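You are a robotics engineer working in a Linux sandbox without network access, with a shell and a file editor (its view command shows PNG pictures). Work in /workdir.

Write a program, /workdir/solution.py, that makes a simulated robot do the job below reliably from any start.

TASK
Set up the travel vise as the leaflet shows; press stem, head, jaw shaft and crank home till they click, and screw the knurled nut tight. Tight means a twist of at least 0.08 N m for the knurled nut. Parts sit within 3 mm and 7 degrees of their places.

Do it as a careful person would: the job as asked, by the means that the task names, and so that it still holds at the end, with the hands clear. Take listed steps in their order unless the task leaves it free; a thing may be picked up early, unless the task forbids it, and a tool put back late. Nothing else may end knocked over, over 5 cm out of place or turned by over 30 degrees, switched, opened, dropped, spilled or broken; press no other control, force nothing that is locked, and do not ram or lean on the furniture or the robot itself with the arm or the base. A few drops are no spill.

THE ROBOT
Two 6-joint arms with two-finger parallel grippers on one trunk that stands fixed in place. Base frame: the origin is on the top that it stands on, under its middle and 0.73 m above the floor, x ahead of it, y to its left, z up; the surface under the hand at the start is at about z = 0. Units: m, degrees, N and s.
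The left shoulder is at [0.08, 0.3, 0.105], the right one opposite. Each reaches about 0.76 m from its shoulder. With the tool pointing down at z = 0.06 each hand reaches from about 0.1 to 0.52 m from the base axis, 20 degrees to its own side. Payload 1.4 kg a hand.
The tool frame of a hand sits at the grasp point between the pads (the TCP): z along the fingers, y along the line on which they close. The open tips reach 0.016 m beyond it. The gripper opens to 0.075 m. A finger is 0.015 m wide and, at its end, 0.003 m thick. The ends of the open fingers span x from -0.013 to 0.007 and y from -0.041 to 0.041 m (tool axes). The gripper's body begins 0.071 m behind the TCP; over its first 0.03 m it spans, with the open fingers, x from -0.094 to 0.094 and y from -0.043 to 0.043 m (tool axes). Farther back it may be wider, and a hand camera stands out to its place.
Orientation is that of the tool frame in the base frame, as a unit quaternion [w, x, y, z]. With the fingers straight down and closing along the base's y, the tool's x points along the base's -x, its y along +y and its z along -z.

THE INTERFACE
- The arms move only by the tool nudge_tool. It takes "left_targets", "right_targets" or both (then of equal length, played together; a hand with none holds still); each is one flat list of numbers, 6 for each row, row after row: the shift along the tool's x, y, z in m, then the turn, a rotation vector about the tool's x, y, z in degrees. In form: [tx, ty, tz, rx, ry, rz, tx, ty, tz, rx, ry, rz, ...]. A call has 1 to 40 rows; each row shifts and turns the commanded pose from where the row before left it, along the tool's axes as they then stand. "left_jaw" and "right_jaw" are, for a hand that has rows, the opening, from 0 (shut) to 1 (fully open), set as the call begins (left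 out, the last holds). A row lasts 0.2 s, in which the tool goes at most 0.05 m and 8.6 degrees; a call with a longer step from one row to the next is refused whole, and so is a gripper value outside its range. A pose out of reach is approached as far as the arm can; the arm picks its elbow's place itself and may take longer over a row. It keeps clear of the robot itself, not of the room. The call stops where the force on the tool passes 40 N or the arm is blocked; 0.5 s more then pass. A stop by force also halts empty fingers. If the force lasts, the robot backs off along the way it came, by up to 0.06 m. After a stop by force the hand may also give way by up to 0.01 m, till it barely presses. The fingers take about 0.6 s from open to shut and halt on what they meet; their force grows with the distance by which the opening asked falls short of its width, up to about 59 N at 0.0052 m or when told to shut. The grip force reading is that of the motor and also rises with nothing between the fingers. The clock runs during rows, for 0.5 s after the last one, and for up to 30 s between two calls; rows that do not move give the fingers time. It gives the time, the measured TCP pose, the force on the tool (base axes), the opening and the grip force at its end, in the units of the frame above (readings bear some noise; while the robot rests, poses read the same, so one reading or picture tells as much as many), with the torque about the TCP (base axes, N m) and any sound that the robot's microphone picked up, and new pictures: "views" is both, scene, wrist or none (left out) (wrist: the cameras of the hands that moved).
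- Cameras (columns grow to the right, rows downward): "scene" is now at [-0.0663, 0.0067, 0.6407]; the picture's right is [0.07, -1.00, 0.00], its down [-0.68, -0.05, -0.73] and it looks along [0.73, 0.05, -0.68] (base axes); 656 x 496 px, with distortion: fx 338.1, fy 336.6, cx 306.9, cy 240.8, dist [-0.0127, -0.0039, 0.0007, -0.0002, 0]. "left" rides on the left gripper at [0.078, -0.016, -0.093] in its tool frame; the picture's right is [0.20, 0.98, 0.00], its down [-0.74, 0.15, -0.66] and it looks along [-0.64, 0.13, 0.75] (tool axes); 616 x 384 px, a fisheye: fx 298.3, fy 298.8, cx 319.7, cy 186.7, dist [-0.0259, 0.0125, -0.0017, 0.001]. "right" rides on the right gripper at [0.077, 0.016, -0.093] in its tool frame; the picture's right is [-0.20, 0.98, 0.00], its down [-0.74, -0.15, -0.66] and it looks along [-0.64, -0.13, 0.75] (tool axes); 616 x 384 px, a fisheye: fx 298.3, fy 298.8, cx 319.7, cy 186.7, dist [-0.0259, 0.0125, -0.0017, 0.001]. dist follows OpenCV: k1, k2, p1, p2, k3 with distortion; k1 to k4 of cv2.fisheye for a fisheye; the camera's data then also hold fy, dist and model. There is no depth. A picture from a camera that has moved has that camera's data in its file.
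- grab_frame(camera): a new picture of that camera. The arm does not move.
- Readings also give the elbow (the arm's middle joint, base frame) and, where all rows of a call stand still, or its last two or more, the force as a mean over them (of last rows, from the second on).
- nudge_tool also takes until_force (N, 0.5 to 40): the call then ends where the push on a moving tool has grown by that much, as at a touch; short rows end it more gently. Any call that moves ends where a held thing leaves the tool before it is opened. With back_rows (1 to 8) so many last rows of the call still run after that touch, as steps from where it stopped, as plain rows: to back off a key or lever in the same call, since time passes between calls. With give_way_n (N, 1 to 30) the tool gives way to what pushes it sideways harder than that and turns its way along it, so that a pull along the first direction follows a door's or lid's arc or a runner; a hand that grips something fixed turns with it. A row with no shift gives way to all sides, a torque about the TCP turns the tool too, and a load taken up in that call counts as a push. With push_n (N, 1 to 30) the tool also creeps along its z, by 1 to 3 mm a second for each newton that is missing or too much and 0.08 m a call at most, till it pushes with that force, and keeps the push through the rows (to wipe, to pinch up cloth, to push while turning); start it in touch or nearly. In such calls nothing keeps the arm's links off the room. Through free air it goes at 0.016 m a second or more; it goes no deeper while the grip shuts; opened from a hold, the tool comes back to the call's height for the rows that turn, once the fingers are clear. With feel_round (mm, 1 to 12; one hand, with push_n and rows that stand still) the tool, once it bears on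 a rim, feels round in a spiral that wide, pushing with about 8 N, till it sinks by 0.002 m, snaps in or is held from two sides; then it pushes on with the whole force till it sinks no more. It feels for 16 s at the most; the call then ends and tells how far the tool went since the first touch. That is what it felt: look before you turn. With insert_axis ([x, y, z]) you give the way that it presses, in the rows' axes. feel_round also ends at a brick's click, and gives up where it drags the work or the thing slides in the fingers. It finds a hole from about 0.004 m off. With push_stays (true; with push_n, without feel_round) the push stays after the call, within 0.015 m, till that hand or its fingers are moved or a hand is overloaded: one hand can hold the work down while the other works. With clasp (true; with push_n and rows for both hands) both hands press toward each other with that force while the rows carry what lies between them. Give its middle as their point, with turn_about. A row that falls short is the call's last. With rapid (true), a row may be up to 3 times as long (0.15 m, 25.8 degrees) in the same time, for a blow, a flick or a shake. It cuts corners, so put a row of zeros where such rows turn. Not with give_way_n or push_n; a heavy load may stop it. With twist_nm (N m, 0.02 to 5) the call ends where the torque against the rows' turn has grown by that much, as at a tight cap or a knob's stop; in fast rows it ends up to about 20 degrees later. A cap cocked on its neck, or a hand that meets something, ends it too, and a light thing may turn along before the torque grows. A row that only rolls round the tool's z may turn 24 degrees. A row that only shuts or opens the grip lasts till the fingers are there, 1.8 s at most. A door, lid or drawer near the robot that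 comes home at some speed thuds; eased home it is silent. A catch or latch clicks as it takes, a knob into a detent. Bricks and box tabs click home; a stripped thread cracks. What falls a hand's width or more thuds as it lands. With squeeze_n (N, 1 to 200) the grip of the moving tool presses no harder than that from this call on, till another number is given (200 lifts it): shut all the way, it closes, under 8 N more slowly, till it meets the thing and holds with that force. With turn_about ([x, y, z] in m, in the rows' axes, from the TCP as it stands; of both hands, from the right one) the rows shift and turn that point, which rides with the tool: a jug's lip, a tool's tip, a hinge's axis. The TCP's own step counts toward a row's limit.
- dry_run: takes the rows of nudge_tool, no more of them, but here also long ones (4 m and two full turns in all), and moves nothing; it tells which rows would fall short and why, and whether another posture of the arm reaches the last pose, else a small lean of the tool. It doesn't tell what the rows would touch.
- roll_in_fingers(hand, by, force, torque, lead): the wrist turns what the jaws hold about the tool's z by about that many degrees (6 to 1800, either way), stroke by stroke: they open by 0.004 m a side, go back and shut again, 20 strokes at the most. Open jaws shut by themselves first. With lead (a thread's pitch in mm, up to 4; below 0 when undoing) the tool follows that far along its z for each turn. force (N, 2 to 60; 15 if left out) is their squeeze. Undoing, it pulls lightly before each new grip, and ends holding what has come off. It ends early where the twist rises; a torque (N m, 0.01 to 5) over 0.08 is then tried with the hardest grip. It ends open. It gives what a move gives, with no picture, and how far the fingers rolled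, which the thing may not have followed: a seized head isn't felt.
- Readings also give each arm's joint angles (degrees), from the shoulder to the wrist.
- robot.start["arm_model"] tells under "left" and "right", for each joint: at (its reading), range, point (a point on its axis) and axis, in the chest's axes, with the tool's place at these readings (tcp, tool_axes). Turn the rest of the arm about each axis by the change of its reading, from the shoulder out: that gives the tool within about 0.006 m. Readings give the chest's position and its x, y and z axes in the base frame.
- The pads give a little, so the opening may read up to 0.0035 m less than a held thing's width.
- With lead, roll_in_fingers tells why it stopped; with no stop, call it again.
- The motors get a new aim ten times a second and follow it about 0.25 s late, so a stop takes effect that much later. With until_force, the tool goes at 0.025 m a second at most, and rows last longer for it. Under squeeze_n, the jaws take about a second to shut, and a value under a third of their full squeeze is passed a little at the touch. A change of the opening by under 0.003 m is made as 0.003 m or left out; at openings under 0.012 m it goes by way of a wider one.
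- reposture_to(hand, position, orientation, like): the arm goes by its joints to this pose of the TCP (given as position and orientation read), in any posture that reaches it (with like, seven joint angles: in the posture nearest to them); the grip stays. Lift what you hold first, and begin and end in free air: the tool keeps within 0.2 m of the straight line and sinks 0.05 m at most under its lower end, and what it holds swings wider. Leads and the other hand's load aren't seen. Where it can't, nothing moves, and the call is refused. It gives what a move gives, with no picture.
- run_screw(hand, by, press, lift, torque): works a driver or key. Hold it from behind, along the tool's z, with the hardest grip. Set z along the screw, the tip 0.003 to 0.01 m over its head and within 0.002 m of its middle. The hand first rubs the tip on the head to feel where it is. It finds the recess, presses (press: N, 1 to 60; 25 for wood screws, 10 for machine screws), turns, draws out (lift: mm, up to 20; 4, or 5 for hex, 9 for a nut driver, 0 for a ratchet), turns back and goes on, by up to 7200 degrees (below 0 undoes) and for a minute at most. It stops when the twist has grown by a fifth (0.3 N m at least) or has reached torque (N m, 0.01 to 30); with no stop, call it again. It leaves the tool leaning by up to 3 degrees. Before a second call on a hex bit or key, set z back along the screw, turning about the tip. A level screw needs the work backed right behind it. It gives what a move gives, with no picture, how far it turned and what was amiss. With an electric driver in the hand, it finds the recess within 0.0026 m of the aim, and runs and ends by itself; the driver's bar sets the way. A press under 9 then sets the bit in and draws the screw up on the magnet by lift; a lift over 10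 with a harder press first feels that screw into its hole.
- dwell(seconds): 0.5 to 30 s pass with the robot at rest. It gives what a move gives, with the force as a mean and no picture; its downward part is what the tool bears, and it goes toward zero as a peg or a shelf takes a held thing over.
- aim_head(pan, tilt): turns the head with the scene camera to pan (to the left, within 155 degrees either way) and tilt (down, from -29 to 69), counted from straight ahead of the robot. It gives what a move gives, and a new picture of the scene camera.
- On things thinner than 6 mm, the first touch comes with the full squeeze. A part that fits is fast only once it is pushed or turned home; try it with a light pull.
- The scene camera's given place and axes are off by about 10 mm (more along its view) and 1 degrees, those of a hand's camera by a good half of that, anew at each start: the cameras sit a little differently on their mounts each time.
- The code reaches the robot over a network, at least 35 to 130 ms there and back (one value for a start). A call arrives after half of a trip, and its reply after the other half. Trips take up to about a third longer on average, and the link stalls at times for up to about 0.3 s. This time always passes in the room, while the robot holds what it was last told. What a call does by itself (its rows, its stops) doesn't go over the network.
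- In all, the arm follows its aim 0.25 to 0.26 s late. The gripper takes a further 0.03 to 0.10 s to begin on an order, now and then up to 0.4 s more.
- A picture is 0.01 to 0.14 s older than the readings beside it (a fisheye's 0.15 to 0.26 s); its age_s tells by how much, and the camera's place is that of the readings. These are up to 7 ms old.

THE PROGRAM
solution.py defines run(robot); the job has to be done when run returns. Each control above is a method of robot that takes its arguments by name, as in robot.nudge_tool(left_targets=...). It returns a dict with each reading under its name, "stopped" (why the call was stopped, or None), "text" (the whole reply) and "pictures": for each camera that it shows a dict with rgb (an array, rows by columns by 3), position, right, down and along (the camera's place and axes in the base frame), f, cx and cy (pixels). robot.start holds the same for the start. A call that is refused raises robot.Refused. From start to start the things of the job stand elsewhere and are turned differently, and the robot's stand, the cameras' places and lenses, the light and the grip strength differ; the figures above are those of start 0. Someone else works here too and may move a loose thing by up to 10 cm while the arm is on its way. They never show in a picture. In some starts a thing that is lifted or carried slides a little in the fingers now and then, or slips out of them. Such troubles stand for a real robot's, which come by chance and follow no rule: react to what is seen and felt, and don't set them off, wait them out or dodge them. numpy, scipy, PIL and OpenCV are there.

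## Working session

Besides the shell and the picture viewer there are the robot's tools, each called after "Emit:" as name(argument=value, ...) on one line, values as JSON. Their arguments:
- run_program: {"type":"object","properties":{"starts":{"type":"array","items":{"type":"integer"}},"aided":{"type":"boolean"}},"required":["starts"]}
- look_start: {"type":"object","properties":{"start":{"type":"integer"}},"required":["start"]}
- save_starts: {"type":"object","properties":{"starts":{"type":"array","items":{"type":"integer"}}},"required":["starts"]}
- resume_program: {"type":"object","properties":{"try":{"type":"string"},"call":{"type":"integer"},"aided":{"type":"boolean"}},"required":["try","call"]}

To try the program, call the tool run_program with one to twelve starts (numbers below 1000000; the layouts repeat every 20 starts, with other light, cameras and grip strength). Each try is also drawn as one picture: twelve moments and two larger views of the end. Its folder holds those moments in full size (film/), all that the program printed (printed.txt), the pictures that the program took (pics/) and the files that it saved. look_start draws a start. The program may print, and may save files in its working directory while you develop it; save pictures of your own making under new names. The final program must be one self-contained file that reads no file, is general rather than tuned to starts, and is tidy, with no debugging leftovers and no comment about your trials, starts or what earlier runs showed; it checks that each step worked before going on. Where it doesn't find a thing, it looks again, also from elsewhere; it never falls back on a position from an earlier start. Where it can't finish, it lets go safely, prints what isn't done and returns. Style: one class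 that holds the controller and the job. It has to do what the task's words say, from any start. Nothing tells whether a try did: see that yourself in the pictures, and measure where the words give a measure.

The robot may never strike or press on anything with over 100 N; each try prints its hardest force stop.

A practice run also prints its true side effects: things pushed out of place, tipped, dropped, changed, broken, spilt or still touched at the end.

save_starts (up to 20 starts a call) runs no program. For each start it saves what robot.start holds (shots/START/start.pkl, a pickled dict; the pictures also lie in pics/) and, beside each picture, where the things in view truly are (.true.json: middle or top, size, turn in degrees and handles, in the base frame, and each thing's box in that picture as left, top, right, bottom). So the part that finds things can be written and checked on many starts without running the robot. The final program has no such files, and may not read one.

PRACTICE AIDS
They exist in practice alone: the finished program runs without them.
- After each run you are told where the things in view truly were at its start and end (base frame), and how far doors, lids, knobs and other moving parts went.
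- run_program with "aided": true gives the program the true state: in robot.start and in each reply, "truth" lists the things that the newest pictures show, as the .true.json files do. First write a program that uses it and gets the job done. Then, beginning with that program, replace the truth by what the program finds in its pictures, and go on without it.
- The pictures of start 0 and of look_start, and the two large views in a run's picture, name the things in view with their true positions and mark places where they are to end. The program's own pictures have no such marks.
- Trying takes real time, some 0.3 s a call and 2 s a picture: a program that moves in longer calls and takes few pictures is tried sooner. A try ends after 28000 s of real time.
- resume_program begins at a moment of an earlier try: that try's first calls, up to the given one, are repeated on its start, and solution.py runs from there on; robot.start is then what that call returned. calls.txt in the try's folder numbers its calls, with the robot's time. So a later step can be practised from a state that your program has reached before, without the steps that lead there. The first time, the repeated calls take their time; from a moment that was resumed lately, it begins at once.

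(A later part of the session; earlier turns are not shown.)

```bash
cd /workdir && sed -n 1,320p src/i_act.py
```

```text
    # ------------------------------------------------------------ finding

    def nearest_hands(self, point):
        """The free hands, the nearest first."""
        return sorted((hand for hand in HANDS if not self.held(hand) and hand != self.helper),
                      key=lambda hand: np.linalg.norm(self.arms[hand].base - point))

    def visit(self, points, name=None, distance=0.18, slope=0.8, across=0 * X):
        """Brings a free hand's camera to where it sees points. Gives the hand, or None."""
        hands = self.nearest_hands(points.mean(0))
        for attempt, hand in enumerate(hands[:1] + hands):
            if attempt and other_hand(hand) in hands:
                self.park(other_hand(hand))
            if self.aim_camera(hand, points, name, distance, slope, across):
                return hand
        return None

    def confirm(self, name, knocked=False):
        """Looks closely at the place where a part is thought to be, from two sides if need be, and follows it if it
        lies farther off. What was taken for another part in the same place is forgotten."""
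        shape, first, across = MODELS[name], carry(self.world(name), LOOKS[name].anchor), 0 * X
        for _ in range(4):
            point, points = carry(self.world(name), LOOKS[name].anchor), carry(self.world(name), shape.spots[::6])
            hand = self.visit(points, name, 0.16 + shape.radius, 0.8, across)
            view = hand and self.look(hand)
            if not (hand and any(self.spot(view, hand, name, point, reach, knocked) for reach in (0.06, 0.17))):
                if not hand or across.any():
                    break
                across = point - self.world(EYES[hand])[:3, 3]
            elif np.linalg.norm(carry(self.world(name), LOOKS[name].anchor) - point) < 0.04:
                self.things[name].rough = False
                if self.things[name].parent == 'cradle':
                    self.fit_cradle(view, hand)
                for other in [other for other in LOOKS if other in self.things and self.things[other].rough]:
                    if np.linalg.norm(carry(self.world(other), LOOKS[other].anchor) - point) < 0.015:
                        self.forget(other)
                return True
        self.misleading.append((name, first))
        self.forget(name)
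        return False

    def fit_cradle(self, view, hand):
        """Finds the cradle under the shaft, which may have slid along it."""
        apart = np.zeros(len(self.covariance))
        apart[[self.slots['cradle'].start + 3, self.slots['shaft'].start + 3]] = 0.012, -0.012
        self.covariance += np.outer(apart, apart)
        self.track(view, hand, 'cradle')

    def outlooks(self, last):
        """Pictures in which to look for a lost part, each with the reach round its last place that is searched in it:
        from above, then from the hands, there first and then all over the table."""
        for hand in self.nearest_hands(0 * X):
            self.park(hand)
        for reach in (0.2, 1):
            yield 'scene', self.picture('scene'), reach
        for place in [last * [1, 1, 0], *sorted(LOOKOUTS, key=lambda place: np.linalg.norm(place - last))]:
            hand = self.visit(place[None], distance=0.28)
            if hand:
                yield hand, self.look(hand), 1

    def find_in_vise(self, name):
        """Looks whether a part has stayed in its seat, or somewhere on its way there."""
        fit, shape = FITS[name], MODELS[name]
        seats = [fit.seats[0] @ shift(-depth * fit.way) for depth in np.arange(0.003, fit.travel, 0.01)]
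        hand = self.visit(np.vstack([carry(self.world(fit.parent) @ seat, shape.spots[::25]) for seat in seats]), None, 0.2)
        if not hand:
            return False
        view, loose = self.look(hand), spread(3, 1 + 4 * np.abs(fit.way))
        place = inverse(self.world(EYES[hand])) @ self.world(fit.parent)
        best = max((match(view, shape, place @ seat, 2 * loose, self.screens(hand)) for seat in seats), key=quality)
        if quality(best) < SURE + 0.05 or best.seen.share < 0.3:
            return False
        self.attach(name, fit.parent, inverse(place) @ best.place, loose)
        self.absorb(name, EYES[hand], best)
        return True

    def perches(self, name, hand, place):
        """The likeliest poses, round a place, in which a hand's picture shows a part resting on other things."""
        view, eye, fits = self.look(hand), self.world(EYES[hand]), []
        stances = [resting(name, up) for up in (SPHERE if LOOKS[name].knocked else [Z, *SPHERE[-6:]])]
        for height in np.arange(4) * 0.025:
            fits += detect(view, shift(-height * Z) @ eye, LOOKS[name], stances, self.screens(hand, name),
                           lambda points: np.linalg.norm(points - place[:2], axis=1) < 0.13, 12, TUMBLED)
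        worlds = [eye @ fit.place for fit in sorted(fits, key=lambda fit: -fit.worth) if fit.worth > SURE - 0.03]
        return [world for world in worlds if abs(self.room_on_table(name, world[None], False)[0]) < 0.012
                and carry(world, HULLS[name])[:, 2].min() > -8 * MM][:5]

    def step_aside(self, name, world, hand):
        """Brings a camera to where it sees a part from another side than this hand's does. Gives its hand, or None."""
        points = carry(world, MODELS[name].spots[::6])
        across = points.mean(0) - self.world(EYES[hand])[:3, 3]
        return self.visit(points, name, 0.16 + MODELS[name].radius, 0.7, across)

    def find_perched(self, name, place):
        """Looks round a place for a part that rests on other things, in any attitude. What one picture suggests has to
        show from two more sides."""
        about, known = adjoint(shift(LOOKS[name].anchor)), [self.world(name)] if name in self.things else []
        loose = about @ spread(8, 6) @ about.T
        for across in around(Z, X, (0, 90, 45))[:1 if known else 3]:
            hand = self.visit(np.array([[*place[:2], z] for z in (0.01, 0.04, 0.07)]), name, 0.26, 0.75, across)
            guesses = hand and known + self.perches(name, hand, place)
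            hand = guesses and self.step_aside(name, guesses[0], hand)
            if not hand:
                continue
            view, eye = self.look(hand), self.world(EYES[hand])
            fit = max((match(view, MODELS[name], inverse(eye) @ guess, loose, self.screens(hand, name), 1500)
                       for guess in guesses), key=quality)
            if quality(fit) > SURE and fit.seen.share > 0.3:
                self.attach(name, None, eye @ fit.place, loose)
                self.absorb(name, EYES[hand], fit)
                self.loosen(name, loose / 9)
                hand = self.step_aside(name, self.world(name), hand)
                if hand and self.look(hand, name).seen[name] or known:
                    return True
                self.forget(name)
        return False

    def orient_nut(self):
        """Looks at one end of the nut, and turns its model over if the dark hole says so."""
        shape, nut = MODELS['nut'], self.things['nut']
        hand = self.visit(carry(nut.local, shape.spots[::6]), 'nut', 0.17, 0.7, np.cross(nut.local[:3, 2], Z))
        view = hand and self.look(hand, 'nut')
        if hand and view.seen['nut']:
            place = inverse(self.world(EYES[hand])) @ nut.local
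            facing = place[:3, 2] @ unit(place[:3, 3])
            middle, rim = (carry(place, ring(Z, 0, radius) * MM + (facing < 0) * 2 * shape.middle) for radius in (1, 6))
            holed = np.divide(*(np.median(sample(view.rgb, project(view, points))) for points in (middle, rim))) < 0.65
            if abs(facing) > 0.35 and not hidden(middle, self.screens(hand, 'nut')).any() and holed != (facing > 0):
                self.reframe('nut', shift(shape.middle) @ turn(X, 180) @ shift(-shape.middle))

    def hunt(self, name):
        """Looks for a part wherever it may have got to. True once it is found."""
        knocked, last = name in self.fumbled, self.last_places.get(name, 0.35 * X)
        if knocked and name in FITS and FITS[name].parent in self.done and self.find_in_vise(name):
            return True
        for k, (camera, view, reach) in enumerate(self.outlooks(last)):
            if self.spot(view, camera, name, last, reach, knocked) and self.confirm(name, knocked):
                return True
            if knocked and k == 3 and self.find_perched(name, last):
                return True
        return knocked and self.find_perched(name, carry(self.site, 0.06 * X))

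    def find(self, name):
        """Makes sure of where a part is."""
        if name in self.things and not self.things[name].rough:
            return
        if name in self.things and self.things[name].parent in self.done:
            self.forget(name)
        if not (name in self.things and self.confirm(name, name in self.fumbled) or self.hunt(name)):
            self.misleading = []
            self.fumbled.add(name)
            raise RuntimeError(f'the {name} was not found')
        if name in self.fumbled and self.things[name].parent is None:
            if self.things[name].laid and self.room_on_table(name, self.world(name)[None], False)[0] < 1 * MM:
                self.find_perched(name, carry(self.world(name), LOOKS[name].anchor))
            if name == 'nut':
                self.orient_nut()

    # ------------------------------------------------------------ taking and leaving

    def withdraw(self, hand):
        """Draws a hand back along its fingers."""
        self.glide(hand, self.reachable(hand, self.world(hand) @ shift(-HOVER * Z)), 0.008, gain=0)

    def missing(self, view, name):
        """Whether a part should show in a picture and doesn't, nor anything that is joined to it. If so, it has to be
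        looked for anew."""
        whole = self.done if name in self.done else [name]
        verdicts = [view.seen.get(part) for part in whole]
        if False in verdicts and True not in verdicts:
            self.things[whole[0]].rough = True
        return self.things[whole[0]].rough

    def reach_for(self, hand, name, grip, opening):
        """Brings the open fingers round a part. False if it is not where it was."""
        planned = self.world(name)
        self.travel(hand, self.reachable(hand, planned @ grip @ shift(-HOVER * Z)), opening)
        for back in (HOVER, HOVER / 2):
            self.settle(hand, self.reachable(hand, self.world(name) @ grip @ shift(-back * Z)), 2 * MM, 3)
            if self.missing(self.look(hand, name), name):
                return False
            if np.greater(gap(planned @ grip, self.world(name) @ grip), (0.012, 10 if name != 'nut' else 180)).any():
                return False
        self.glide(hand, self.world(name) @ grip @ shift(-4 * MM * Z), 0.005)
        self.settle(hand, self.world(name) @ grip)
        return True

    def shut(self, hand, width, force=200):
        """Grips something of a width; if the fingers find something else, they open again and withdraw."""
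        opening = self.arms[hand].opening
        self.set_jaw(hand, 0, squeeze_n=force)
        if -4.5 * MM < self.arms[hand].opening - width < 2 * MM:
            return True
        self.set_jaw(hand, opening)
        self.withdraw(hand)
        return False

    def spurn(self, move):
        """Makes the grips less welcome that are turned like the one that a move failed in, or close on the same place."""
        poses = GRIPS[move.name].poses @ shift(PAD)
        alike = np.einsum('kij,ij->k', poses[:, :3, :3], poses[move.grip, :3, :3]) > 2.9
        near = np.linalg.norm(poses[:, :3, 3] - poses[move.grip, :3, 3], axis=1) < 5 * MM
        self.penalties[move.name][HANDS.index(move.hand)] += alike + 0.2 * near

    def pick(self, name, move):
        """Grips a part and lifts it. False if it was not where it was thought to be."""
        hand, grip, width = move.hand, GRIPS[name].poses[move.grip], GRIPS[name].widths[move.grip]
        if not self.reach_for(hand, name, grip, move.opening):
            return False
        miss = (inverse(self.world(name) @ grip) @ self.world(hand))[:3, 3] * [1, 0, 1]
        if not self.shut(hand, width):
            self.things[name].rough = True
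            self.spurn(move)
            return False
        pads, droop = adjoint(grip @ shift(PAD)), 6 if name == 'pedestal' else 1.5
        self.attach(name, hand, inverse(grip @ shift(miss)), pads @ spread(droop, [0.8, 0.4, 0.8]) @ pads.T)
        self.arms[hand].burden = WEIGHTS.get(name, 0.3)
        if not self.entered(name):
            self.glide(hand, shift(LIFT * Z) @ self.world(hand), 0.006)
        self.check_hold(hand, name)
        return True

    def check_hold(self, hand, name):
        """Looks how a part sits in the fingers; if it does not show as it should, it may have slid or swung far."""
        pads = adjoint(inverse(self.things[name].local) @ shift(PAD))
        for loose in (spread(0, 0), spread([4, 12, 4], [5, 0.5, 5]), spread([4, 30, 4], [6, 0.5, 6])):
            if self.arms[hand].opening < 1 * MM:
                raise RuntimeError(f'the {name} slipped out of the fingers')
            self.loosen(name, pads @ loose @ pads.T)
            if self.look(hand, name).seen[name] is not False:
                return
        raise RuntimeError(f'the {name} does not sit in the fingers as it should')

    def let_go(self, hand, extra=0.016):
        width = self.arms[hand].opening
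        self.set_jaw(hand, width + 0.006)
        self.set_jaw(hand, width + extra)

    def lower(self, name, tool, heights):
        """Lowers a held part through heights over a pose of the tool until it bears, and lets go of it."""
        hand = self.things[name].parent
        for height in heights:
            self.glide(hand, shift(height * Z) @ tool, gain=0)
            if self.world(hand)[2, 3] - tool[2, 3] - height > 3.5 * MM:
                break
        self.arms[hand].burden = 0
        self.glide(hand, shift(-2 * MM * Z) @ self.world(hand), gain=0)
        reached = self.world(name)
        self.let_go(hand)
        self.lay(name, reached, 3, 2)
        self.staged[name].append(carry(reached, MODELS[name].middle))
        self.things[name].rough = True
        self.withdraw(hand)

    def put(self, name, place):
        """Sets a held part down on the table."""
        hand = self.things[name].parent

        def tool(height):
            return shift(height * Z) @ place @ inverse(self.things[name].local)
        self.travel(hand, tool(LIFT))
        self.settle(hand, tool(0.012), 1.5 * MM)
        self.check_hold(hand, name)
        self.settle(hand, tool(0.006), 1.5 * MM)
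        self.lower(name, tool(0), np.arange(4, -9, -1.5) * MM)
        if name not in self.fumbled:
            self.things[name].rough = False
            if not self.look(hand, name).seen[name]:
                self.things[name].rough = True
                self.fumbled.add(name)

    def set_down(self, name, overturn=False):
        """Puts a held part on a free place of the table, however it sits in the fingers; if need be it is let go
        leaning, a little above the table, or right where it is. To overturn it, it is laid on another of its sides."""
        self.fumbled.add(name)
        hand, (places, costs) = self.things[name].parent, self.stages(name)
        arm, obstacles = self.arms[hand], self.obstacles(hand, (other_hand(hand),)) + self.clutter
        alike, unusual = places[:, 2, :3] @ self.world(name)[2, :3], overturned(name, places[:, 2, :3])
        costs = costs + np.sqrt(unusual) / 2 + (20 * (alike > 0.95) * (unusual > 5) if overturn else -2 * alike)
        leans = np.vstack([self.random.normal(size=(len(places), 3)) * [k, k, 0] for k in range(0, 36, 3)])
        drops = np.maximum(self.random.uniform(-0.03, 0.025, len(leans)), 0)
        places, costs = np.tile(places, (12, 1, 1)), np.tile(costs, 12) + np.linalg.norm(leans, axis=1) / 8 + drops / 0.01
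        places[:, :3, :3] = Rotation.from_rotvec(leans * DEG).as_matrix() @ places[:, :3, :3]
        places[:, 2, 3] = 0.005 + drops - (places[:, 2, :3] @ HULLS[name].T).min(1)
        tools, opening = places @ inverse(self.things[name].local), arm.opening + 0.016
        costs += sum(self.strain(hand, t) for t in (tools, shift(LIFT * Z) @ tools, tools @ shift(-HOVER * Z)))

        def roomy(k):
            q = angles_for(arm.base, np.array([tools[k], shift(LIFT * Z) @ tools[k], tools[k] @ shift(-HOVER * Z)]))
            return self.clearance(hand, q, opening, obstacles, floor=0.003) > 0.004
        for k in itertools.islice((k for k in np.argsort(costs)[:np.isfinite(costs).sum()] if roomy(k).all()), 3):
            path = self.way_to(hand, angles_for(arm.base, shift(LIFT * Z) @ tools[k]), None)
            if path:
                self.follow(hand, path, None)
                self.settle(hand, shift(0.006 * Z) @ tools[k], 1.5 * MM)
                break
        spheres = hand_balls(hand, opening)
        room = min(carry(self.world(name), HULLS[name])[:, 2].min() + 0.012,
                   (carry(self.world(hand), spheres[:, :3])[:, 2] - spheres[:, 3]).min() + 2 * MM)
        self.lower(name, self.world(hand), -np.arange(0, room, 2 * MM))

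    def haul(self, name):
        """Lifts a part out of a corner and sets it down in the open, or on another side if it lay there already."""
        overturn = self.room_on_table(name, self.world(name)[None], False)[0] > 0.012
        hand, grip, opening, handle = self.plan_haul(name)
        if self.reach_for(hand, name, grip, opening):
            self.set_jaw(hand, 0, squeeze_n=40)
            self.attach(name, hand, shift(-carry(inverse(grip), handle) * Y) @ inverse(grip), np.zeros((6, 6)))
            self.loosen(name, adjoint(shift(handle)) @ spread(10, 3) @ adjoint(shift(handle)).T)
            self.arms[hand].burden = WEIGHTS.get(name, 0.3)
            if self.arms[hand].opening < 1 * MM:
                raise RuntimeError(f'the {name} escaped the fingers')
            self.glide(hand, shift(LIFT * Z) @ self.world(hand), 0.006)
            self.look(hand, name)
            self.set_down(name, overturn)

    def fetch(self, name, aside=False):
        """Takes a part with a grip in which it can go to its seat, or only puts it aside. Gives the move."""
        for k in range(8):
```

```bash
cd /workdir && sed -n 320,605p src/i_act.py; cat src/j_job.py src/z_run.py
```

```text
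        for k in range(8):
            self.find(name)
            move = self.move = self.plan(name, aside)
            if move is None and (k > 4 or self.entered(name)):
                break
            if move is None:
                self.haul(name)
            elif self.pick(name, move):
                if move.seat is not None:
                    return move
                self.put(name, move.place)
                if aside:
                    return move
        raise RuntimeError(f'the {name} could not be taken')

    # ------------------------------------------------------------ fitting

    def offset(self, name, seat):
        """Where the mouth of a part is, from its place when the part sits in its seat."""
        fit = FITS[name]
        return carry(inverse(self.world(fit.parent) @ seat) @ self.world(name), fit.mouth) - fit.mouth

    def depth(self, name, seat):
        """How far a part still has to go."""
        return -self.offset(name, seat) @ FITS[name].way

    def entered(self, name, lead=2 * MM):
        """Whether a part is in its place in the vise, at least by a lead."""
        fit = FITS.get(name)
        return bool(fit and fit.parent in self.done and -0.01 < self.depth(name, fit.seats[0]) < fit.travel - lead
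                    and np.linalg.norm(np.cross(self.offset(name, fit.seats[0]), fit.way)) < 6 * MM)

    def holding(self, name, seat, depth, aside=0 * X, wiggle=0):
        """The tool's pose that holds a part at this depth before its seat; wiggles tip and turn it about its mouth."""
        fit = FITS[name]
        tip = turn(turn(fit.way, 145 * wiggle)[:3, :3] @ Y, 2 * (wiggle > 0)) @ turn(fit.way, (0, 2, -2)[wiggle % 3])
        return (self.world(fit.parent) @ seat @ shift(fit.mouth + aside - depth * fit.way) @ tip @ shift(-fit.mouth)
                @ inverse(self.things[name].local))

    def pushing(self, hand, tool, force):
        """The command that holds a pose and pushes with a force at the pads."""
        return self.command_for(hand, tool) + self.give(hand, self.angles(hand), force, PAD)

    def push(self, hand, tool, force, rows=2):
        """Holds a pose and pushes; a hand that steadies the vise pushes back."""
        aims = {hand: self.pushing(hand, tool, force)}
        if self.steady_aim is not None:
            aims[self.helper] = self.steady_aim + self.give(self.helper, self.angles(self.helper), -force, PAD)
        rows = max(rows, *(int(np.abs(aim - self.arms[h].aim).max() / (3 * DEG)) + 1 for h, aim in aims.items()))
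        self.drive({h: np.linspace(self.arms[h].aim, aim, rows + 1)[1:] for h, aim in aims.items()})

    def way(self, name):
        return self.world(FITS[name].parent)[:3, :3] @ FITS[name].way

    def feed(self, name, seat, until, step, most):
        """Moves a held part on toward its seat. Where it catches, the push grows to a force and it is wiggled."""
        hand, force, stalls, depth = self.things[name].parent, 0, 0, self.depth(name, seat)
        while depth > until and stalls < (2 if depth < HOME else most + 2):
            self.push(hand, self.holding(name, seat, depth - step, wiggle=max(stalls - 2, 0)), force * self.way(name))
            if depth - self.depth(name, seat) > 0.8 * MM:
                depth, stalls, force = self.depth(name, seat), 0, max(force - 0.5, 0)
            else:
                stalls, force = stalls + 1, min(force + 1, most)
        return depth

    def seek(self, name, seat, until):
        """Rubs a held part round the mouth of its place in a growing spiral, till it drops in."""
        hand, fit, depth = self.things[name].parent, FITS[name], self.depth(name, seat)
        middle, radius, offset = 0 * X, 1.5 * MM, self.offset(name, seat)
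        for angles in np.arange(0, 10 * 360, 30).reshape(-1, 4):
            lead, roll = min(depth, self.depth(name, seat)) - 2 * MM, 3 * np.sin(angles[0] * 0.4 * DEG)
            tools = [self.holding(name, seat @ turn(fit.way, roll), lead, middle + radius * aside)
                     for aside in around(fit.way, Y, angles)]
            self.drive({hand: [self.pushing(hand, tool, self.way(name)) for tool in tools]})
            before, offset = offset, self.offset(name, seat)
            aside = offset - (offset @ fit.way) * fit.way
            if self.depth(name, seat) < max(until, depth - 2.5 * MM) or np.linalg.norm(aside) > 6 * MM:
                return
            middle = middle - 0.3 * aside
            radius += (0.25 if np.linalg.norm(offset - before) > 1.5 * MM else 0.7) * MM
            if radius > 0.013:
                return

    def centre(self, name, seat):
        """Takes into the filter that the mouth of a held part is in its place."""
        fit = FITS[name]
        sideways = (np.eye(3) - np.outer(fit.way, fit.way)) / (0.6 * MM)
        rows = sideways @ np.c_[-skew(fit.mouth), np.eye(3)]
        self.loosen(name, spread(0, 1.5))
        self.update(self.relative(name, fit.parent), rows.T @ rows, -rows.T @ sideways @ self.offset(name, seat))

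    def watch(self, name, seat, slope, across):
        """Brings the free hand's camera to where it sees a held part and its place."""
        hand, fit = other_hand(self.things[name].parent), FITS[name]
        mouth = carry(self.world(fit.parent) @ seat, fit.mouth - fit.travel * fit.way)
        points = mouth + 0.014 * np.array([Z, -Z, Z / 2, -Z / 2, X / 2, -X / 2, Y / 2, -Y / 2])
        spots = MODELS[name].spots[np.linalg.norm(MODELS[name].spots - fit.mouth, axis=1) < 0.025]
        points = np.vstack([points, carry(self.world(name), spots[::len(spots) // 8 + 1])])
        if self.aim_camera(hand, points, name, 0.22, slope, across):
            self.helper = hand

    def brace(self, name, seat):
        """Grips the vise with the free hand, to push back against a part that goes in from the side."""
        hand, part, fit = BRACING[name].hand, BRACING[name].part, FITS[name]
        grips, step = GRIPS[part], self.handling(part, self.world(part)[None], 0 * X)
        way, tools = self.world(fit.parent)[:3, :3] @ fit.way, self.world(part) @ grips.poses
        costs = step.costs[0, HANDS.index(hand)] + grips.costs + 3 * np.abs(tools[:, 2, 1]) + tools[:, :3, 2] @ way
        costs[np.abs(grips.widths - BRACING[name].width * MM) > MM] = np.inf
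        for margin, k in itertools.product((0.018, 0.008), np.argsort(costs)[:min(np.isfinite(costs).sum(), 30)]):
            holder = [(solids, shift(depth * way) @ place, margin) for solids, place in self.arm_solids(other_hand(hand))
                      for depth in (0, self.depth(name, seat))]
            opening = self.passable(part, hand, grips, k, tools[k], 0 * X, holder)
            if opening:
                break
        else:
            raise RuntimeError(f'no hold on the {part} was found')
        self.helper = hand
        if not (self.reach_for(hand, part, grips.poses[k], opening) and self.shut(hand, grips.widths[k])):
            raise RuntimeError(f'the {part} could not be held')
        self.steady_aim = self.arms[hand].aim
        self.loosen('pedestal', table_spread(self.world('pedestal'), 0 * X, 0.5, 0.7, 0.1))

    def dismiss(self):
        """The helping hand lets go of the vise, if it holds it, and goes away."""
        hand, bracing = self.helper, self.steady_aim is not None
        self.helper = self.steady_aim = None
        if bracing:
            self.let_go(hand)
            self.loosen('pedestal', table_spread(self.world('pedestal'), 0 * X, 1, 1.5, 0.1))
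            self.withdraw(hand)
            self.look(hand)
        if hand:
            self.park(hand)

    def align(self, name, seat, distances):
        """Brings a held part in line with its place, a little short of it, till new pictures change nothing."""
        hand, travel = self.things[name].parent, FITS[name].travel
        for distance in distances:
            self.settle(hand, self.holding(name, seat, travel + distance))
            before = self.holding(name, seat, travel)
            self.check_hold(hand, name)
            if self.helper:
                self.look(self.helper)
            if distance == distances[-1] and gap(before, self.holding(name, seat, travel))[0] < 0.6 * MM:
                break

    def engage(self, name, seat):
        """Starts a held part into its place; after a miss it draws back and is looked at from another side."""
        hand, fit = self.things[name].parent, FITS[name]
        inside = fit.travel - (2 if name == 'nut' else 5) * MM
        for across in around(Z, self.world(fit.parent)[:3, 3] - self.world(EYES[hand])[:3, 3], (0, 50, -50)):
            if name not in BRACING:
                self.watch(name, seat, 0.45, across)
            self.align(name, seat, (0.012, 0.005, 0.005, 0.005))
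            self.settle(hand, self.holding(name, seat, fit.travel + 0.004), 0.6 * MM)
            for distance in (3, 2, 1, 0):
                self.glide(hand, self.holding(name, seat, fit.travel + distance * MM), gain=0.4)
            if self.feed(name, seat, inside, 2.5 * MM, 2) > inside:
                self.seek(name, seat, inside)
                self.feed(name, seat, inside, 2.5 * MM, 4)
            self.check_hold(hand, name)
            if name == 'nut':
                inside = min(inside, self.depth(name, seat) - 2 * MM)
            if self.start_thread(seat) if name == 'nut' else self.entered(name, 3.5 * MM):
                return self.centre(name, seat)
            self.push(hand, self.holding(name, seat, fit.travel + 0.006), 0 * X)
        raise RuntimeError(f'the {name} did not go in')

    def strength(self, hand, way):
        """The hardest push along a way before the command leads the hand too far or the fingers slide."""
        give = self.give(hand, self.angles(hand), way, PAD)
        return min(STRONGEST, 23.5 * DEG / np.abs(give).max())

    def press(self, name, seat):
        """Pushes a part home with a growing force, until it clicks."""
        hand, way, depth = self.things[name].parent, self.way(name), self.depth(name, seat)
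        most = min(self.strength(pusher, way) for pusher in (hand, self.helper) if pusher)
        for k, force in enumerate(np.minimum(np.arange(6, 40, 2), most)):
            depth = max(min(depth, self.depth(name, seat) + force * FLEX), 0)
            self.push(hand, self.holding(name, seat, depth - 2 * MM, wiggle=max(k - 5, 0)), force * way, 3)
            if name in self.clicked:
                break
        self.push(hand, self.holding(name, seat, 0 if name in self.clicked else depth), 0 * X, 5)
        if name not in self.clicked:
            raise RuntimeError(f'the {name} did not click')

    def slide(self, name, seat):
        """Takes a collar down the stem until it bears."""
        hand, depth = self.things[name].parent, self.feed(name, seat, 0, 5 * MM, 9)
        if depth > HOME:
            raise RuntimeError(f'the {name} jammed')
        self.push(hand, self.holding(name, seat, depth - 2 * MM), 4 * self.way(name))

    def stroke(self, seat):
        """The angles from a seat of the nut, clockwise, between which the hand that holds it can turn."""
        hand, angles = self.things['nut'].parent, np.arange(0, 101, 10)
        ends = []
        for sign in (-1, 1):
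            tools = np.array([self.holding('nut', seat @ turn(-Z, sign * a), FITS['nut'].travel) for a in angles])
            rooms = self.clearance(hand, angles_for(self.arms[hand].base, tools), 0.028, self.obstacles(hand, self.done))
            ends.append(sign * angles[np.cumprod((self.strain(hand, tools) < np.inf) & (rooms > 5 * MM))[1:].sum()])
        if ends[1] - ends[0] < SHORTEST_STROKE:
            raise RuntimeError('the wrist cannot turn the nut in this grip')
        return ends

    def swing(self, seat, angle, depth, force=0):
        """Turns the hand about the stud to an angle from a seat of the nut, and pushes. Gives the twist it meets."""
        hand, start = self.things['nut'].parent, -heading(inverse(self.world('head') @ seat) @ self.world('nut'))
        angles = np.linspace(start, angle, int(abs(angle - start) / 7) + 3)[1:]
        self.drive({hand: [self.pushing(hand, self.holding('nut', seat @ turn(-Z, a), depth), -force * Z) for a in angles]})
        return self.now[hand + '_ft_torque'][2]

    def start_thread(self, seat):
        """Turns the nut back and then on, and tries it with a light pull."""
        self.dismiss()
        for angle, force in zip(self.stroke(seat), (2, 4)):
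            self.swing(seat, angle, self.depth('nut', seat) - 1.5 * MM, force)
        self.swing(seat, angle, self.depth('nut', seat), 1)
        depth = self.depth('nut', seat)
        self.swing(seat, angle, depth + 2 * MM, -3)
        if self.depth('nut', seat) < depth + 2.2 * MM and self.entered('nut', 0):
            return True
        for angle in (angle, 0):
            self.swing(seat, angle, FITS['nut'].travel + 0.006)
        return False

    def screw(self, seat):
        """Turns the nut down stroke by stroke, until the fingers slip on it with more twist than makes it tight.
        A first stroke with open fingers tells the wrist's own friction; the last turn takes the head's play back."""
        hand, (first, last), height = self.things['nut'].parent, self.stroke(seat), 2 * MM
        idle, twists = [], []
        while len(twists) < 200:
            self.push(hand, self.world(hand), 0 * X)
            self.set_jaw(hand, 0.028)
            self.swing(seat, first, height)
            self.settle(hand, self.holding('nut', seat @ turn(-Z, first), height), 0.7 * MM, 4)
            if idle and not self.shut(hand, 0.018, 34 if len(twists) < 140 else 50):
                self.lose('nut')
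                raise RuntimeError('the nut did not stay on the stud')
            angles = np.arange(first + 20, last + 1, 20)
            if not idle:
                idle = [self.swing(seat, angle, height) for angle in angles]
                continue
            for angle in angles:
                twists.append(self.swing(seat, angle, height, 1.5 * (len(twists) < 40)) - np.mean(idle))
                recent = np.sort(twists[-5:])
                if len(recent) == 5 and recent[2] > TIGHT and recent[4] > 1.4 * TIGHT:
                    self.swing(seat, angle - 6, height)
                    return
        raise RuntimeError('the nut did not come tight')

    def insert(self, name, seat):
        """Brings a held part to its seat in the vise, or on from where it sits. A stem that sticks, or is held too
        much from the side, is left to drop in before it is pressed."""
        hand, fit, entered = self.things[name].parent, FITS[name], self.entered(name)
        if not entered:
            self.travel(hand, self.holding(name, seat, fit.travel + 0.012))
        if name in BRACING:
            for slope, across in () if entered else ((0.9, 0 * X), (0.1, self.way(name))):
                self.watch(name, seat, slope, across)
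                self.align(name, seat, (0.012, 0.007))
            self.brace(name, seat)
        if not entered:
            self.engage(name, seat)
        if name not in BRACING:
            self.dismiss()
        if name == 'nut':
            self.screw(seat)
        elif fit.clicks:
            stuck = self.feed(name, seat, 0, 5 * MM, 3) > 2 * HOME
            if name != 'stem' or entered or not stuck and steep(name, self.world(hand)):
                self.press(name, seat)
        else:
            self.slide(name, seat)

    def leave(self, name, depth):
        """Lets go of a part at a depth before its seat, and looks at it. True if it shows."""
        hand, fit = self.things[name].parent, FITS[name]
        self.push(hand, self.world(hand), 0 * X)
        self.let_go(hand)
        self.arms[hand].burden = 0
        loose = spread(3, 1 + (1 if name in self.clicked else 3) * np.abs(fit.way))
        self.attach(name, fit.parent, fit.seats[0] @ shift(-depth * fit.way), loose)
        self.withdraw(hand)
        self.dismiss()
        return self.look(hand, name).seen[name]

    # ------------------------------------------------------------ the job

    def lose(self, name):
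        """Notes that a part has to be looked for anew, and that it may lie in any way."""
        if self.things[name].parent in HANDS:
            self.arms[self.things[name].parent].burden = 0
        self.last_places[name] = carry(self.world(name), MODELS[name].middle)
        self.forget(name)
        self.fumbled.add(name)

    def recover(self):
        """Frees the hands after a step has failed, and makes the grip that it failed in less welcome."""
        if self.move:
            self.spurn(self.move)
            self.move = None
        for hand in HANDS:
            name = self.held(hand)
            if name and self.arms[hand].opening < 1 * MM:
                self.lose(name)
                self.withdraw(hand)
            elif name and self.entered(name, 3.5 * MM):
                self.fumbled.add(name)
                if not self.leave(name, self.depth(name, FITS[name].seats[0])):
                    self.lose(name)
            elif name:
                back = -0.015 * self.way(name) if self.entered(name, -0.01) else 0 * X
                self.glide(hand, shift(back) @ self.world(hand), 0.004, gain=0)
                self.dismiss()
                self.set_down(name)
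        self.dismiss()

    def set_pedestal(self):
        """Clears a site that both hands can work at, and puts the pedestal there."""
        for name in LOOKS:
            if name not in self.things:
                self.find(name)
        for name in FITS:
            spheres = np.c_[carry(self.world(name), LOAD_BALLS[name][:, :3]), LOAD_BALLS[name][:, 3]]
            if self.things[name].parent is None and distance_to(WORK_ROOM, self.site, spheres) < 0:
                self.fetch(name, aside=True)
        self.put('pedestal', self.fetch('pedestal').place)
        self.find('pedestal')
        if np.greater(gap(self.world('pedestal'), self.site), (0.02, 10)).any():
            raise RuntimeError('the pedestal does not stand where it was put')

    def sits(self, name):
        """Whether a part is down in its seat; in doubt, it is looked at from the side."""
        if not self.entered(name, FITS[name].travel - 2 * MM):
            hand = self.visit(carry(self.world(name), LOAD_BALLS[name][:8, :3]), name, 0.17, 0.3)
            if hand:
                self.loosen(name, spread(1, 0.5 + 2 * np.abs(FITS[name].way)))
                self.look(hand, name)
        return self.entered(name, FITS[name].travel - 2.7 * MM)

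    def mount(self, name):
        """Puts a part into the vise, and makes sure that it has clicked or that it sits there."""
        fit = FITS[name]
        self.find('pedestal')
        for _ in range(2):
            if name not in self.clicked:
                self.insert(name, fit.seats[self.fetch(name).seat])
                if not self.leave(name, HOME * (fit.clicks and name not in self.clicked)) and name not in self.clicked:
                    self.lose(name)
                    self.find(name)
            if name in self.clicked or not fit.clicks and self.sits(name):
                return
            self.fumbled.add(name)
        raise RuntimeError(f'the {name} does not sit in its place')

    def attempt(self, action, *arguments, tries=10):
        """Tries a step until it works."""
        for _ in range(tries):
            try:
                self.recover()
                action(*arguments)
                self.move = None
                return True
            except Exception as trouble:
                print(f'trouble: {trouble}')
        return False

    def clear_hands(self):
        for hand in HANDS:
            if self.held(hand):
                self.let_go(hand)
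                self.lose(self.held(hand))
            self.park(hand)

    def build(self):
        """Does the job, step by step."""
        self.attempt(self.overview)
        for name in ('pedestal', *FITS):
            if not (self.attempt(self.mount, name) if name in FITS else self.attempt(self.set_pedestal)):
                break
            self.done.append(name)
            print(f'the {name} is in place')
        self.attempt(self.clear_hands, tries=3)
        undone = [name for name in ('pedestal', *FITS) if name not in self.done]
        print(f'not done: {", ".join(undone)}' if undone else 'the vise is set up')


def run(robot):
    ViseBuilder(robot).build()
```

```bash
cd /workdir && ls runs/062_start141 | head -30; wc -l runs/062_start141/log.txt; grep -n -i "pedestal" runs/062_start141/log.txt | head -80; cat dev/hooks.py
```

```text
calls.txt
film
film.png
log.txt
o002_scenes.jpg
o004_right.jpg
o004_rights.jpg
o007_right.jpg
o011_right.jpg
o014_right.jpg
o024_right.jpg
o027_right.jpg
o038_right.jpg
o040_right.jpg
o040_rights.jpg
o046_left.jpg
o048_left.jpg
o058_left.jpg
o065_left.jpg
o075_left.jpg
o077_right.jpg
o077_rights.jpg
o081_right.jpg
o083_right.jpg
o093_right.jpg
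o101_right.jpg
o114_right.jpg
o116_left.jpg
o116_lefts.jpg
o1207_left.jpg
276 runs/062_start141/log.txt
1: spot 2 scene pedestal True pede 88 d0.5,0.1 at [125.0, -6.1, 16.0] yaw -89.8 err [-14.0, 9.9, 0.0] tyaw -90.0 tilt 0 7.9s
34: spot 77 right pedestal True pede 87 d25.1,0.5 at [147.0, -15.8, 16.0] yaw -89.2 err [8.0, 0.2, 0.0] tyaw -90.0 tilt 0 0.3s
35:PLAN pedestal right grip 26 seat 0 cost 0.0 open 42 q [68.0, 20.0, 104.0, 56.0, 90.0, 67.0] -> [56.0, 11.0, 116.0, 54.0, 90.0, 42.0] [185.0, -60.0, 0.0] [0. 0. 1.] 0.1s
42:STEP set_pedestal True at [194.2, -92.5, 16.0] yaw -76.2 err [13.2, 1.5, 0.0] tyaw -77.0 tilt 0
43:== checkpoint set_pedestal call 114 t 148.2 offs [[1.9, 0.0, -0.2, -0.5, -0.6, -1.4], [0.6, 0.0, -0.8, -2.8, 0.6, -0.4]]
"""dev wrappers: logging, overlays, checkpoints"""
exec(open("/workdir/dev/env.py").read())
import os
def fmt(t): return np.round(np.asarray(t)*np.r_[[57.3]*3,[1000]*3],1).tolist()
LOG=[None]
def log(*a):
    if LOG[0] is None: LOG[0]=open('log.txt','a')
    print(*a,file=LOG[0],flush=True)
class Spy:
    def __init__(s,r,n=0): s.r=r; s.n=n; s.start=r.start; s.Refused=r.Refused; s.truth=r.start.get('truth'); s.t=0
    def __getattr__(s,k):
        f=getattr(s.r,k)
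        def g(**kw):
            rep=f(**kw)
            if k!='dry_run' or True: s.n+=1
            if rep.get('truth') and rep.get('pictures'): s.truth=rep['truth']
            s.t=rep.get('t',s.t); s.last=rep
            extra=[l for l in rep['text'].split('\n') if any(w in l.lower() for w in('sound','click','thud','reach','stopp','slip','roll','crack','heard','left the'))]
            if extra or rep.get('stopped'): log('   #',s.n,k,rep.get('stopped'),' | '.join(extra)[:400])
            return rep
        return g
class Dev(ViseBuilder):
    npic=0
    def picture(s,c):
        v=super().picture(c); v.n=s.robot.n; s.dump(f'p{v.n:03d}',(c,s.robot.last['pictures'][c])); return v
    def absorb(s,name,eye,fit):
        s.fits=getattr(s,'fits',{}); tw=to_twist(inverse(s.world(name))@s.world(eye)@fit.place); s.fits[name]=f"{name[:4]} {quality(fit)*100:.0f}"; b=inverse(s.world(eye))@s.world(name)@shift(s.shape(name).middle if name not in HANDS else 0*X)
        super().absorb(name,eye,fit); g=gap(b,inverse(s.world(eye))@s.world(name)@shift(s.shape(name).middle if name not in HANDS else 0*X))
        if g[0]>.0005 or g[1]>.7: s.fits[name]+=f' d{g[0]*1000:.1f},{g[1]:.1f}'
    def snap(s,view,camera,tag=''):
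        im=cv2.resize(gam(view.rgb[...,::-1],.8),None,fx=2,fy=2,interpolation=cv2.INTER_CUBIC); back=inverse(s.world(EYES[camera]))
        for n in s.bodies():
            o=outline(view,s.shape(n),back@s.world(n),s.screens(camera,n)); st=getattr(view,'seen',{}).get(n)
            for p in o.pixels: cv2.circle(im,tuple(np.rint((p*2+.5)*16).astype(int)),10,{True:(0,255,0),False:(0,0,255),None:(255,0,255)}[st],-1,cv2.LINE_AA,4)
        if view.fisheye: im=im[::-1,::-1]
        cv2.imwrite(f'o{s.robot.n:03d}_{camera}{tag}.jpg',im)
    def look(s,camera,*a,**k):
        s.fits={}; t=time.time(); v=super().look(camera,*a,**k)
        log(' look',s.robot.n,camera[0],'; '.join(s.fits.values()),'MISS' if False in v.seen.values() else '',[n for n,x in v.seen.items() if x is False] or ''); s.snap(v,camera); return v
    def spot(s,view,camera,name,*a,**k):
        s.fits={}; t=time.time(); r=super().spot(view,camera,name,*a,**k)
        log(' spot',s.robot.n,camera,name,r,s.fits.get(name),s.versus(name),f'{time.time()-t:.1f}s')
        if name=='nut' or camera!='scene': s.snap(view,camera,'s')
        return r
    def perches(s,name,*a):
        t=time.time(); r=super().perches(name,*a); log(' perches',s.robot.n,name,[np.round(carry(w,MODELS[name].middle)*1000).tolist() for w in r],f'{time.time()-t:.0f}s'); return r
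    def find_perched(s,name,*a):
        r=super().find_perched(name,*a); log('PERCH',s.robot.n,name,r,s.versus(name),np.round(s.world(name)[2,:3],2) if name in s.things else ''); return r
    def orient_nut(s):
        b=s.world('nut')[:3,2]; super().orient_nut(); log('ORIENT',s.robot.n,np.round(b,1),np.round(s.world('nut')[:3,2],1),s.versus('nut'))
    def versus(s,name):
        if name not in s.things: return ''
        W=s.world(name); c=carry(W,MODELS[name].middle)*1000; out=f'at {np.round(c,1).tolist()} yaw {heading(W):.1f}'
        for t in s.robot.truth or []:
            if t['name']==TRUE.get(name): out+=f" err {np.round(c-np.array(t['centre'])*1000,1).tolist()} tyaw {t['yaw']} tilt {t['tilt']}"
        return out
    def route(s,hand,goal,*o):
        t=time.time(); p=super().route(hand,goal,*o)
        if p is None and o[-1] or time.time()-t>2: log(' route',hand,p and len(p),f'{time.time()-t:.1f}s')
        return p
    def report(s,name,seat,depth,tag=''):
        d=s.depth(name,seat); f=FITS[name]; a=s.offset(name,seat); a=a[np.abs(f.way)<.5]; r=to_twist(inverse(s.world(f.parent)@seat)@s.world(name))[:3]/DEG
        log(f'  {s.robot.n} {tag} at {d*1000:.1f} side {np.round(a*1000,1).tolist()} rot {np.round(r,1).tolist()}')
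    trace=None
    def push(s,hand,tool,force,*a):
        super().push(hand,tool,force,*a)
        if s.trace: s.trace.append(f'{s.depth(*s.trace[0])*1000:.1f}'+(f'/{np.linalg.norm(force):.0f}N' if np.linalg.norm(force)>.4 else ''))
    def traced(s,f,name,seat,*a):
        s.trace=[(name,seat)]
        try: return f(name,seat,*a)
        finally:
            t=s.trace[1:]; s.trace=None; s.report(name,seat,0,f.__name__+' '+' '.join(t if len(t)<14 or f.__name__=='press' else t[:3]+['..']+t[-9:]))
    def feed(s,*a): return s.traced(super().feed,*a)
    def seek(s,*a): return s.traced(super().seek,*a)
    def press(s,*a): return s.traced(super().press,*a)
    def plan(s,name,*a):
        t=time.time(); m=super().plan(name,*a)
        if m is None: log('PLAN',name,'NONE'); return m
        T=s.world(name)@GRIPS[name].poses[m.grip]
        log('PLAN',name,m.hand,'grip',m.grip,'seat',m.seat,f'cost {m.cost:.1f} open {m.opening*1000:.0f} q',np.round(angles_for(s.arms[m.hand].base,T)/DEG).tolist(),'->',np.round(angles_for(s.arms[m.hand].base,m.place@GRIPS[name].poses[m.grip])/DEG).tolist(),np.round(m.place[:3,3]*1000).tolist(),np.round(m.place[2,:3],2),f'{time.time()-t:.1f}s'); return m
    def set_jaw(s,hand,o,**k):
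        n=s.held(hand); super().set_jaw(hand,o,**k)
        if o==0 and not getattr(s,'quiet',0): log(' jaw',s.robot.n,hand,f'{o*1000:.0f} -> {s.arms[hand].opening*1000:.1f}',s.now[hand+'_grasp_force'])
    def settle(s,hand,tool,*a,**k):
        n=s.robot.n; super().settle(hand,tool,*a,**k); m=to_twist(inverse(tool)@s.world(hand))
        if np.linalg.norm(m[3:])>0.002: log(' settle',n,s.robot.n,fmt(m))
    def dump(s,tag,extra=None):
        d={k:v for k,v in s.__dict__.items() if k!='robot'}; d['now']={k:v for k,v in s.now.items() if k!='pictures'}; d['extra']=extra
        for a in s.arms.values(): a.lens=Record(**{k:getattr(a.lens,k) for k in('focal','centre','dist','fisheye','size')}) if s.robot.n>2 else a.lens
        pickle.dump((s.robot.n,d),open(f'state_{tag}.pkl','wb'))
    def save(s,tag):
        s.dump(tag); log('== checkpoint',tag,'call',s.robot.n,'t',s.robot.t,'offs',[np.round(a.offset/DEG,1).tolist() for a in s.arms.values()])
    def swing(s,seat,angle,depth,force=0):
        T=super().swing(seat,angle,depth,force); a=s.arms[s.things['nut'].parent]; tw=to_twist(inverse(tool_at(a.base,a.q))@tool_at(a.base,a.aim))[:3]
        s.__dict__.setdefault('sw',[]).append((angle,T,-(tool_at(a.base,a.q)[:3,:3]@tw)[2]/DEG,s.depth('nut',seat)*1000)); return T
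    def start_thread(s,seat):
        s.sw=[]; r=super().start_thread(seat); log('  thread',r,' '.join(f'{a}:{d:.1f}' for a,T,L,d in s.sw)); return r
    def screw(s,seat):
        s.sw=[]; s.quiet=True
        try: return super().screw(seat)
        finally:
            s.quiet=False; w=np.array(s.sw+[(0,0,0,0)]); pickle.dump(w,open('screw.pkl','wb')); w=w[:-1]; f=w[w[:,0]>w[:,0].min()] if len(w) else w
            if len(f): log(f'  screw {len(f)} steps range {w[:,0].min()}..{w[:,0].max()} T {np.median(f[:,1]):.3f}+-{f[:-7,1].std():.3f} first {np.round(f[:8,1]*100)} last {np.round(f[-9:,1]*100)} L {np.median(f[:,2]):.2f}+-{f[:-7,2].std():.2f} {np.round(f[-9:,2],1)}')
    def leave(s,name,depth):
        r=super().leave(name,depth); s.report(name,FITS[name].seats[0],0,f'left {r}'); return r
    def insert(s,name,seat):
        s.save(name+'held'); return super().insert(name,seat)
    drops={}
    def follow(s,hand,path,opening):
        n=s.held(hand)
        if s.drops.get(n):
            f=s.drops[n].pop(0); k=min(int(f*(len(path)-1)),len(path)-2); t=f*(len(path)-1)-k
            super().follow(hand,path[:k+1]+[path[k]+t*(path[k+1]-path[k])],opening); log('TROUBLE forced drop',n,np.round(s.world(n)[:3,3]*1000))
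            s.drive({hand:[s.arms[hand].aim,s.arms[hand].aim]},**{hand+'_jaw':1.0}); s.set_jaw(hand,0); raise RuntimeError('dropped')
        if n:
            z=max(tool_at(s.arms[hand].base,np.linspace(a,b,10))[:,2,3].max() for a,b in zip(path,path[1:]))
            if z>.2: log(' high',n,f'{z*1000:.0f}',len(path))
        super().follow(hand,path,opening)
    def attempt(s,action,*a,**k):
        def act(*a):
            try: return action(*a)
            except Exception as e:
                import traceback; log('TROUBLE',s.robot.n,e if isinstance(e,RuntimeError) else 'BUG '+repr(e)+str(traceback.extract_tb(e.__traceback__)[-1].line),' < '.join(f.name for f in traceback.extract_tb(e.__traceback__)[:0:-1])); s.save(f't{s.robot.n}'); raise
        r=super().attempt(act,*a,**k); n=a[0] if a else action.__name__
        log('STEP',n,r,s.versus(n if a else 'pedestal'))
        if r: 
            s.done.append(n) if a else s.done.append('pedestal') if n=='set_pedestal' else 0
            s.save(n); s.done.pop() if a or n=='set_pedestal' else 0
        return r
    def recover(s):
        try: super().recover()
        except Exception as e:
            import traceback; log('TROUBLE in recover',s.robot.n,e if isinstance(e,RuntimeError) else 'BUG '+repr(e)+str(traceback.extract_tb(e.__traceback__)[-1].line),' < '.join(f.name for f in traceback.extract_tb(e.__traceback__)[:0:-1])); raise
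    def go_on(s):
        for name in ('pedestal',*FITS):
            if name in s.done: continue
            if not (s.attempt(s.mount,name) if name in FITS else s.attempt(s.set_pedestal)): break
            s.done.append(name)
        s.attempt(s.clear_hands,tries=3)
def begin(robot,state=None):
    if state is None: return Dev(Spy(robot))
    n,d=pickle.load(open(state,'rb')); j=Dev.__new__(Dev); j.__dict__.update(d); j.robot=Spy(robot,n)
    for k,v in dict(last_places={},staged={n:[] for n in LOOKS},helper=None,steady_aim=None,move=None,clicked=set(),penalties={n:np.zeros((2,len(g.poses))) for n,g in GRIPS.items()}).items(): j.__dict__.setdefault(k,v)
    if any(p.shape[1]!=len(GRIPS[n].poses) for n,p in j.penalties.items()): j.penalties={n:np.zeros((2,len(g.poses))) for n,g in GRIPS.items()}; j.move=None
    for t in j.things.values(): t.__dict__.setdefault('laid',True)
    for h,a in j.arms.items():
        a.__dict__.setdefault('trail',[])
        if not hasattr(a,'lens'): a.lens=view_of(pickle.load(open('/workdir/shots/0/start.pkl','rb'))['pictures'][h])
    return j

def replay(run,n):
    """offline: state and view at picture n"""
    f=glob.glob(f'/workdir/runs/{run}*/state_p{n:03d}.pkl')[0]; os.chdir('/workdir/v'); LOG[0]=sys.stdout
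    j=begin(Record(start={},Refused=Exception),f); return j,j.extra[0],view_of(j.extra[1])
```

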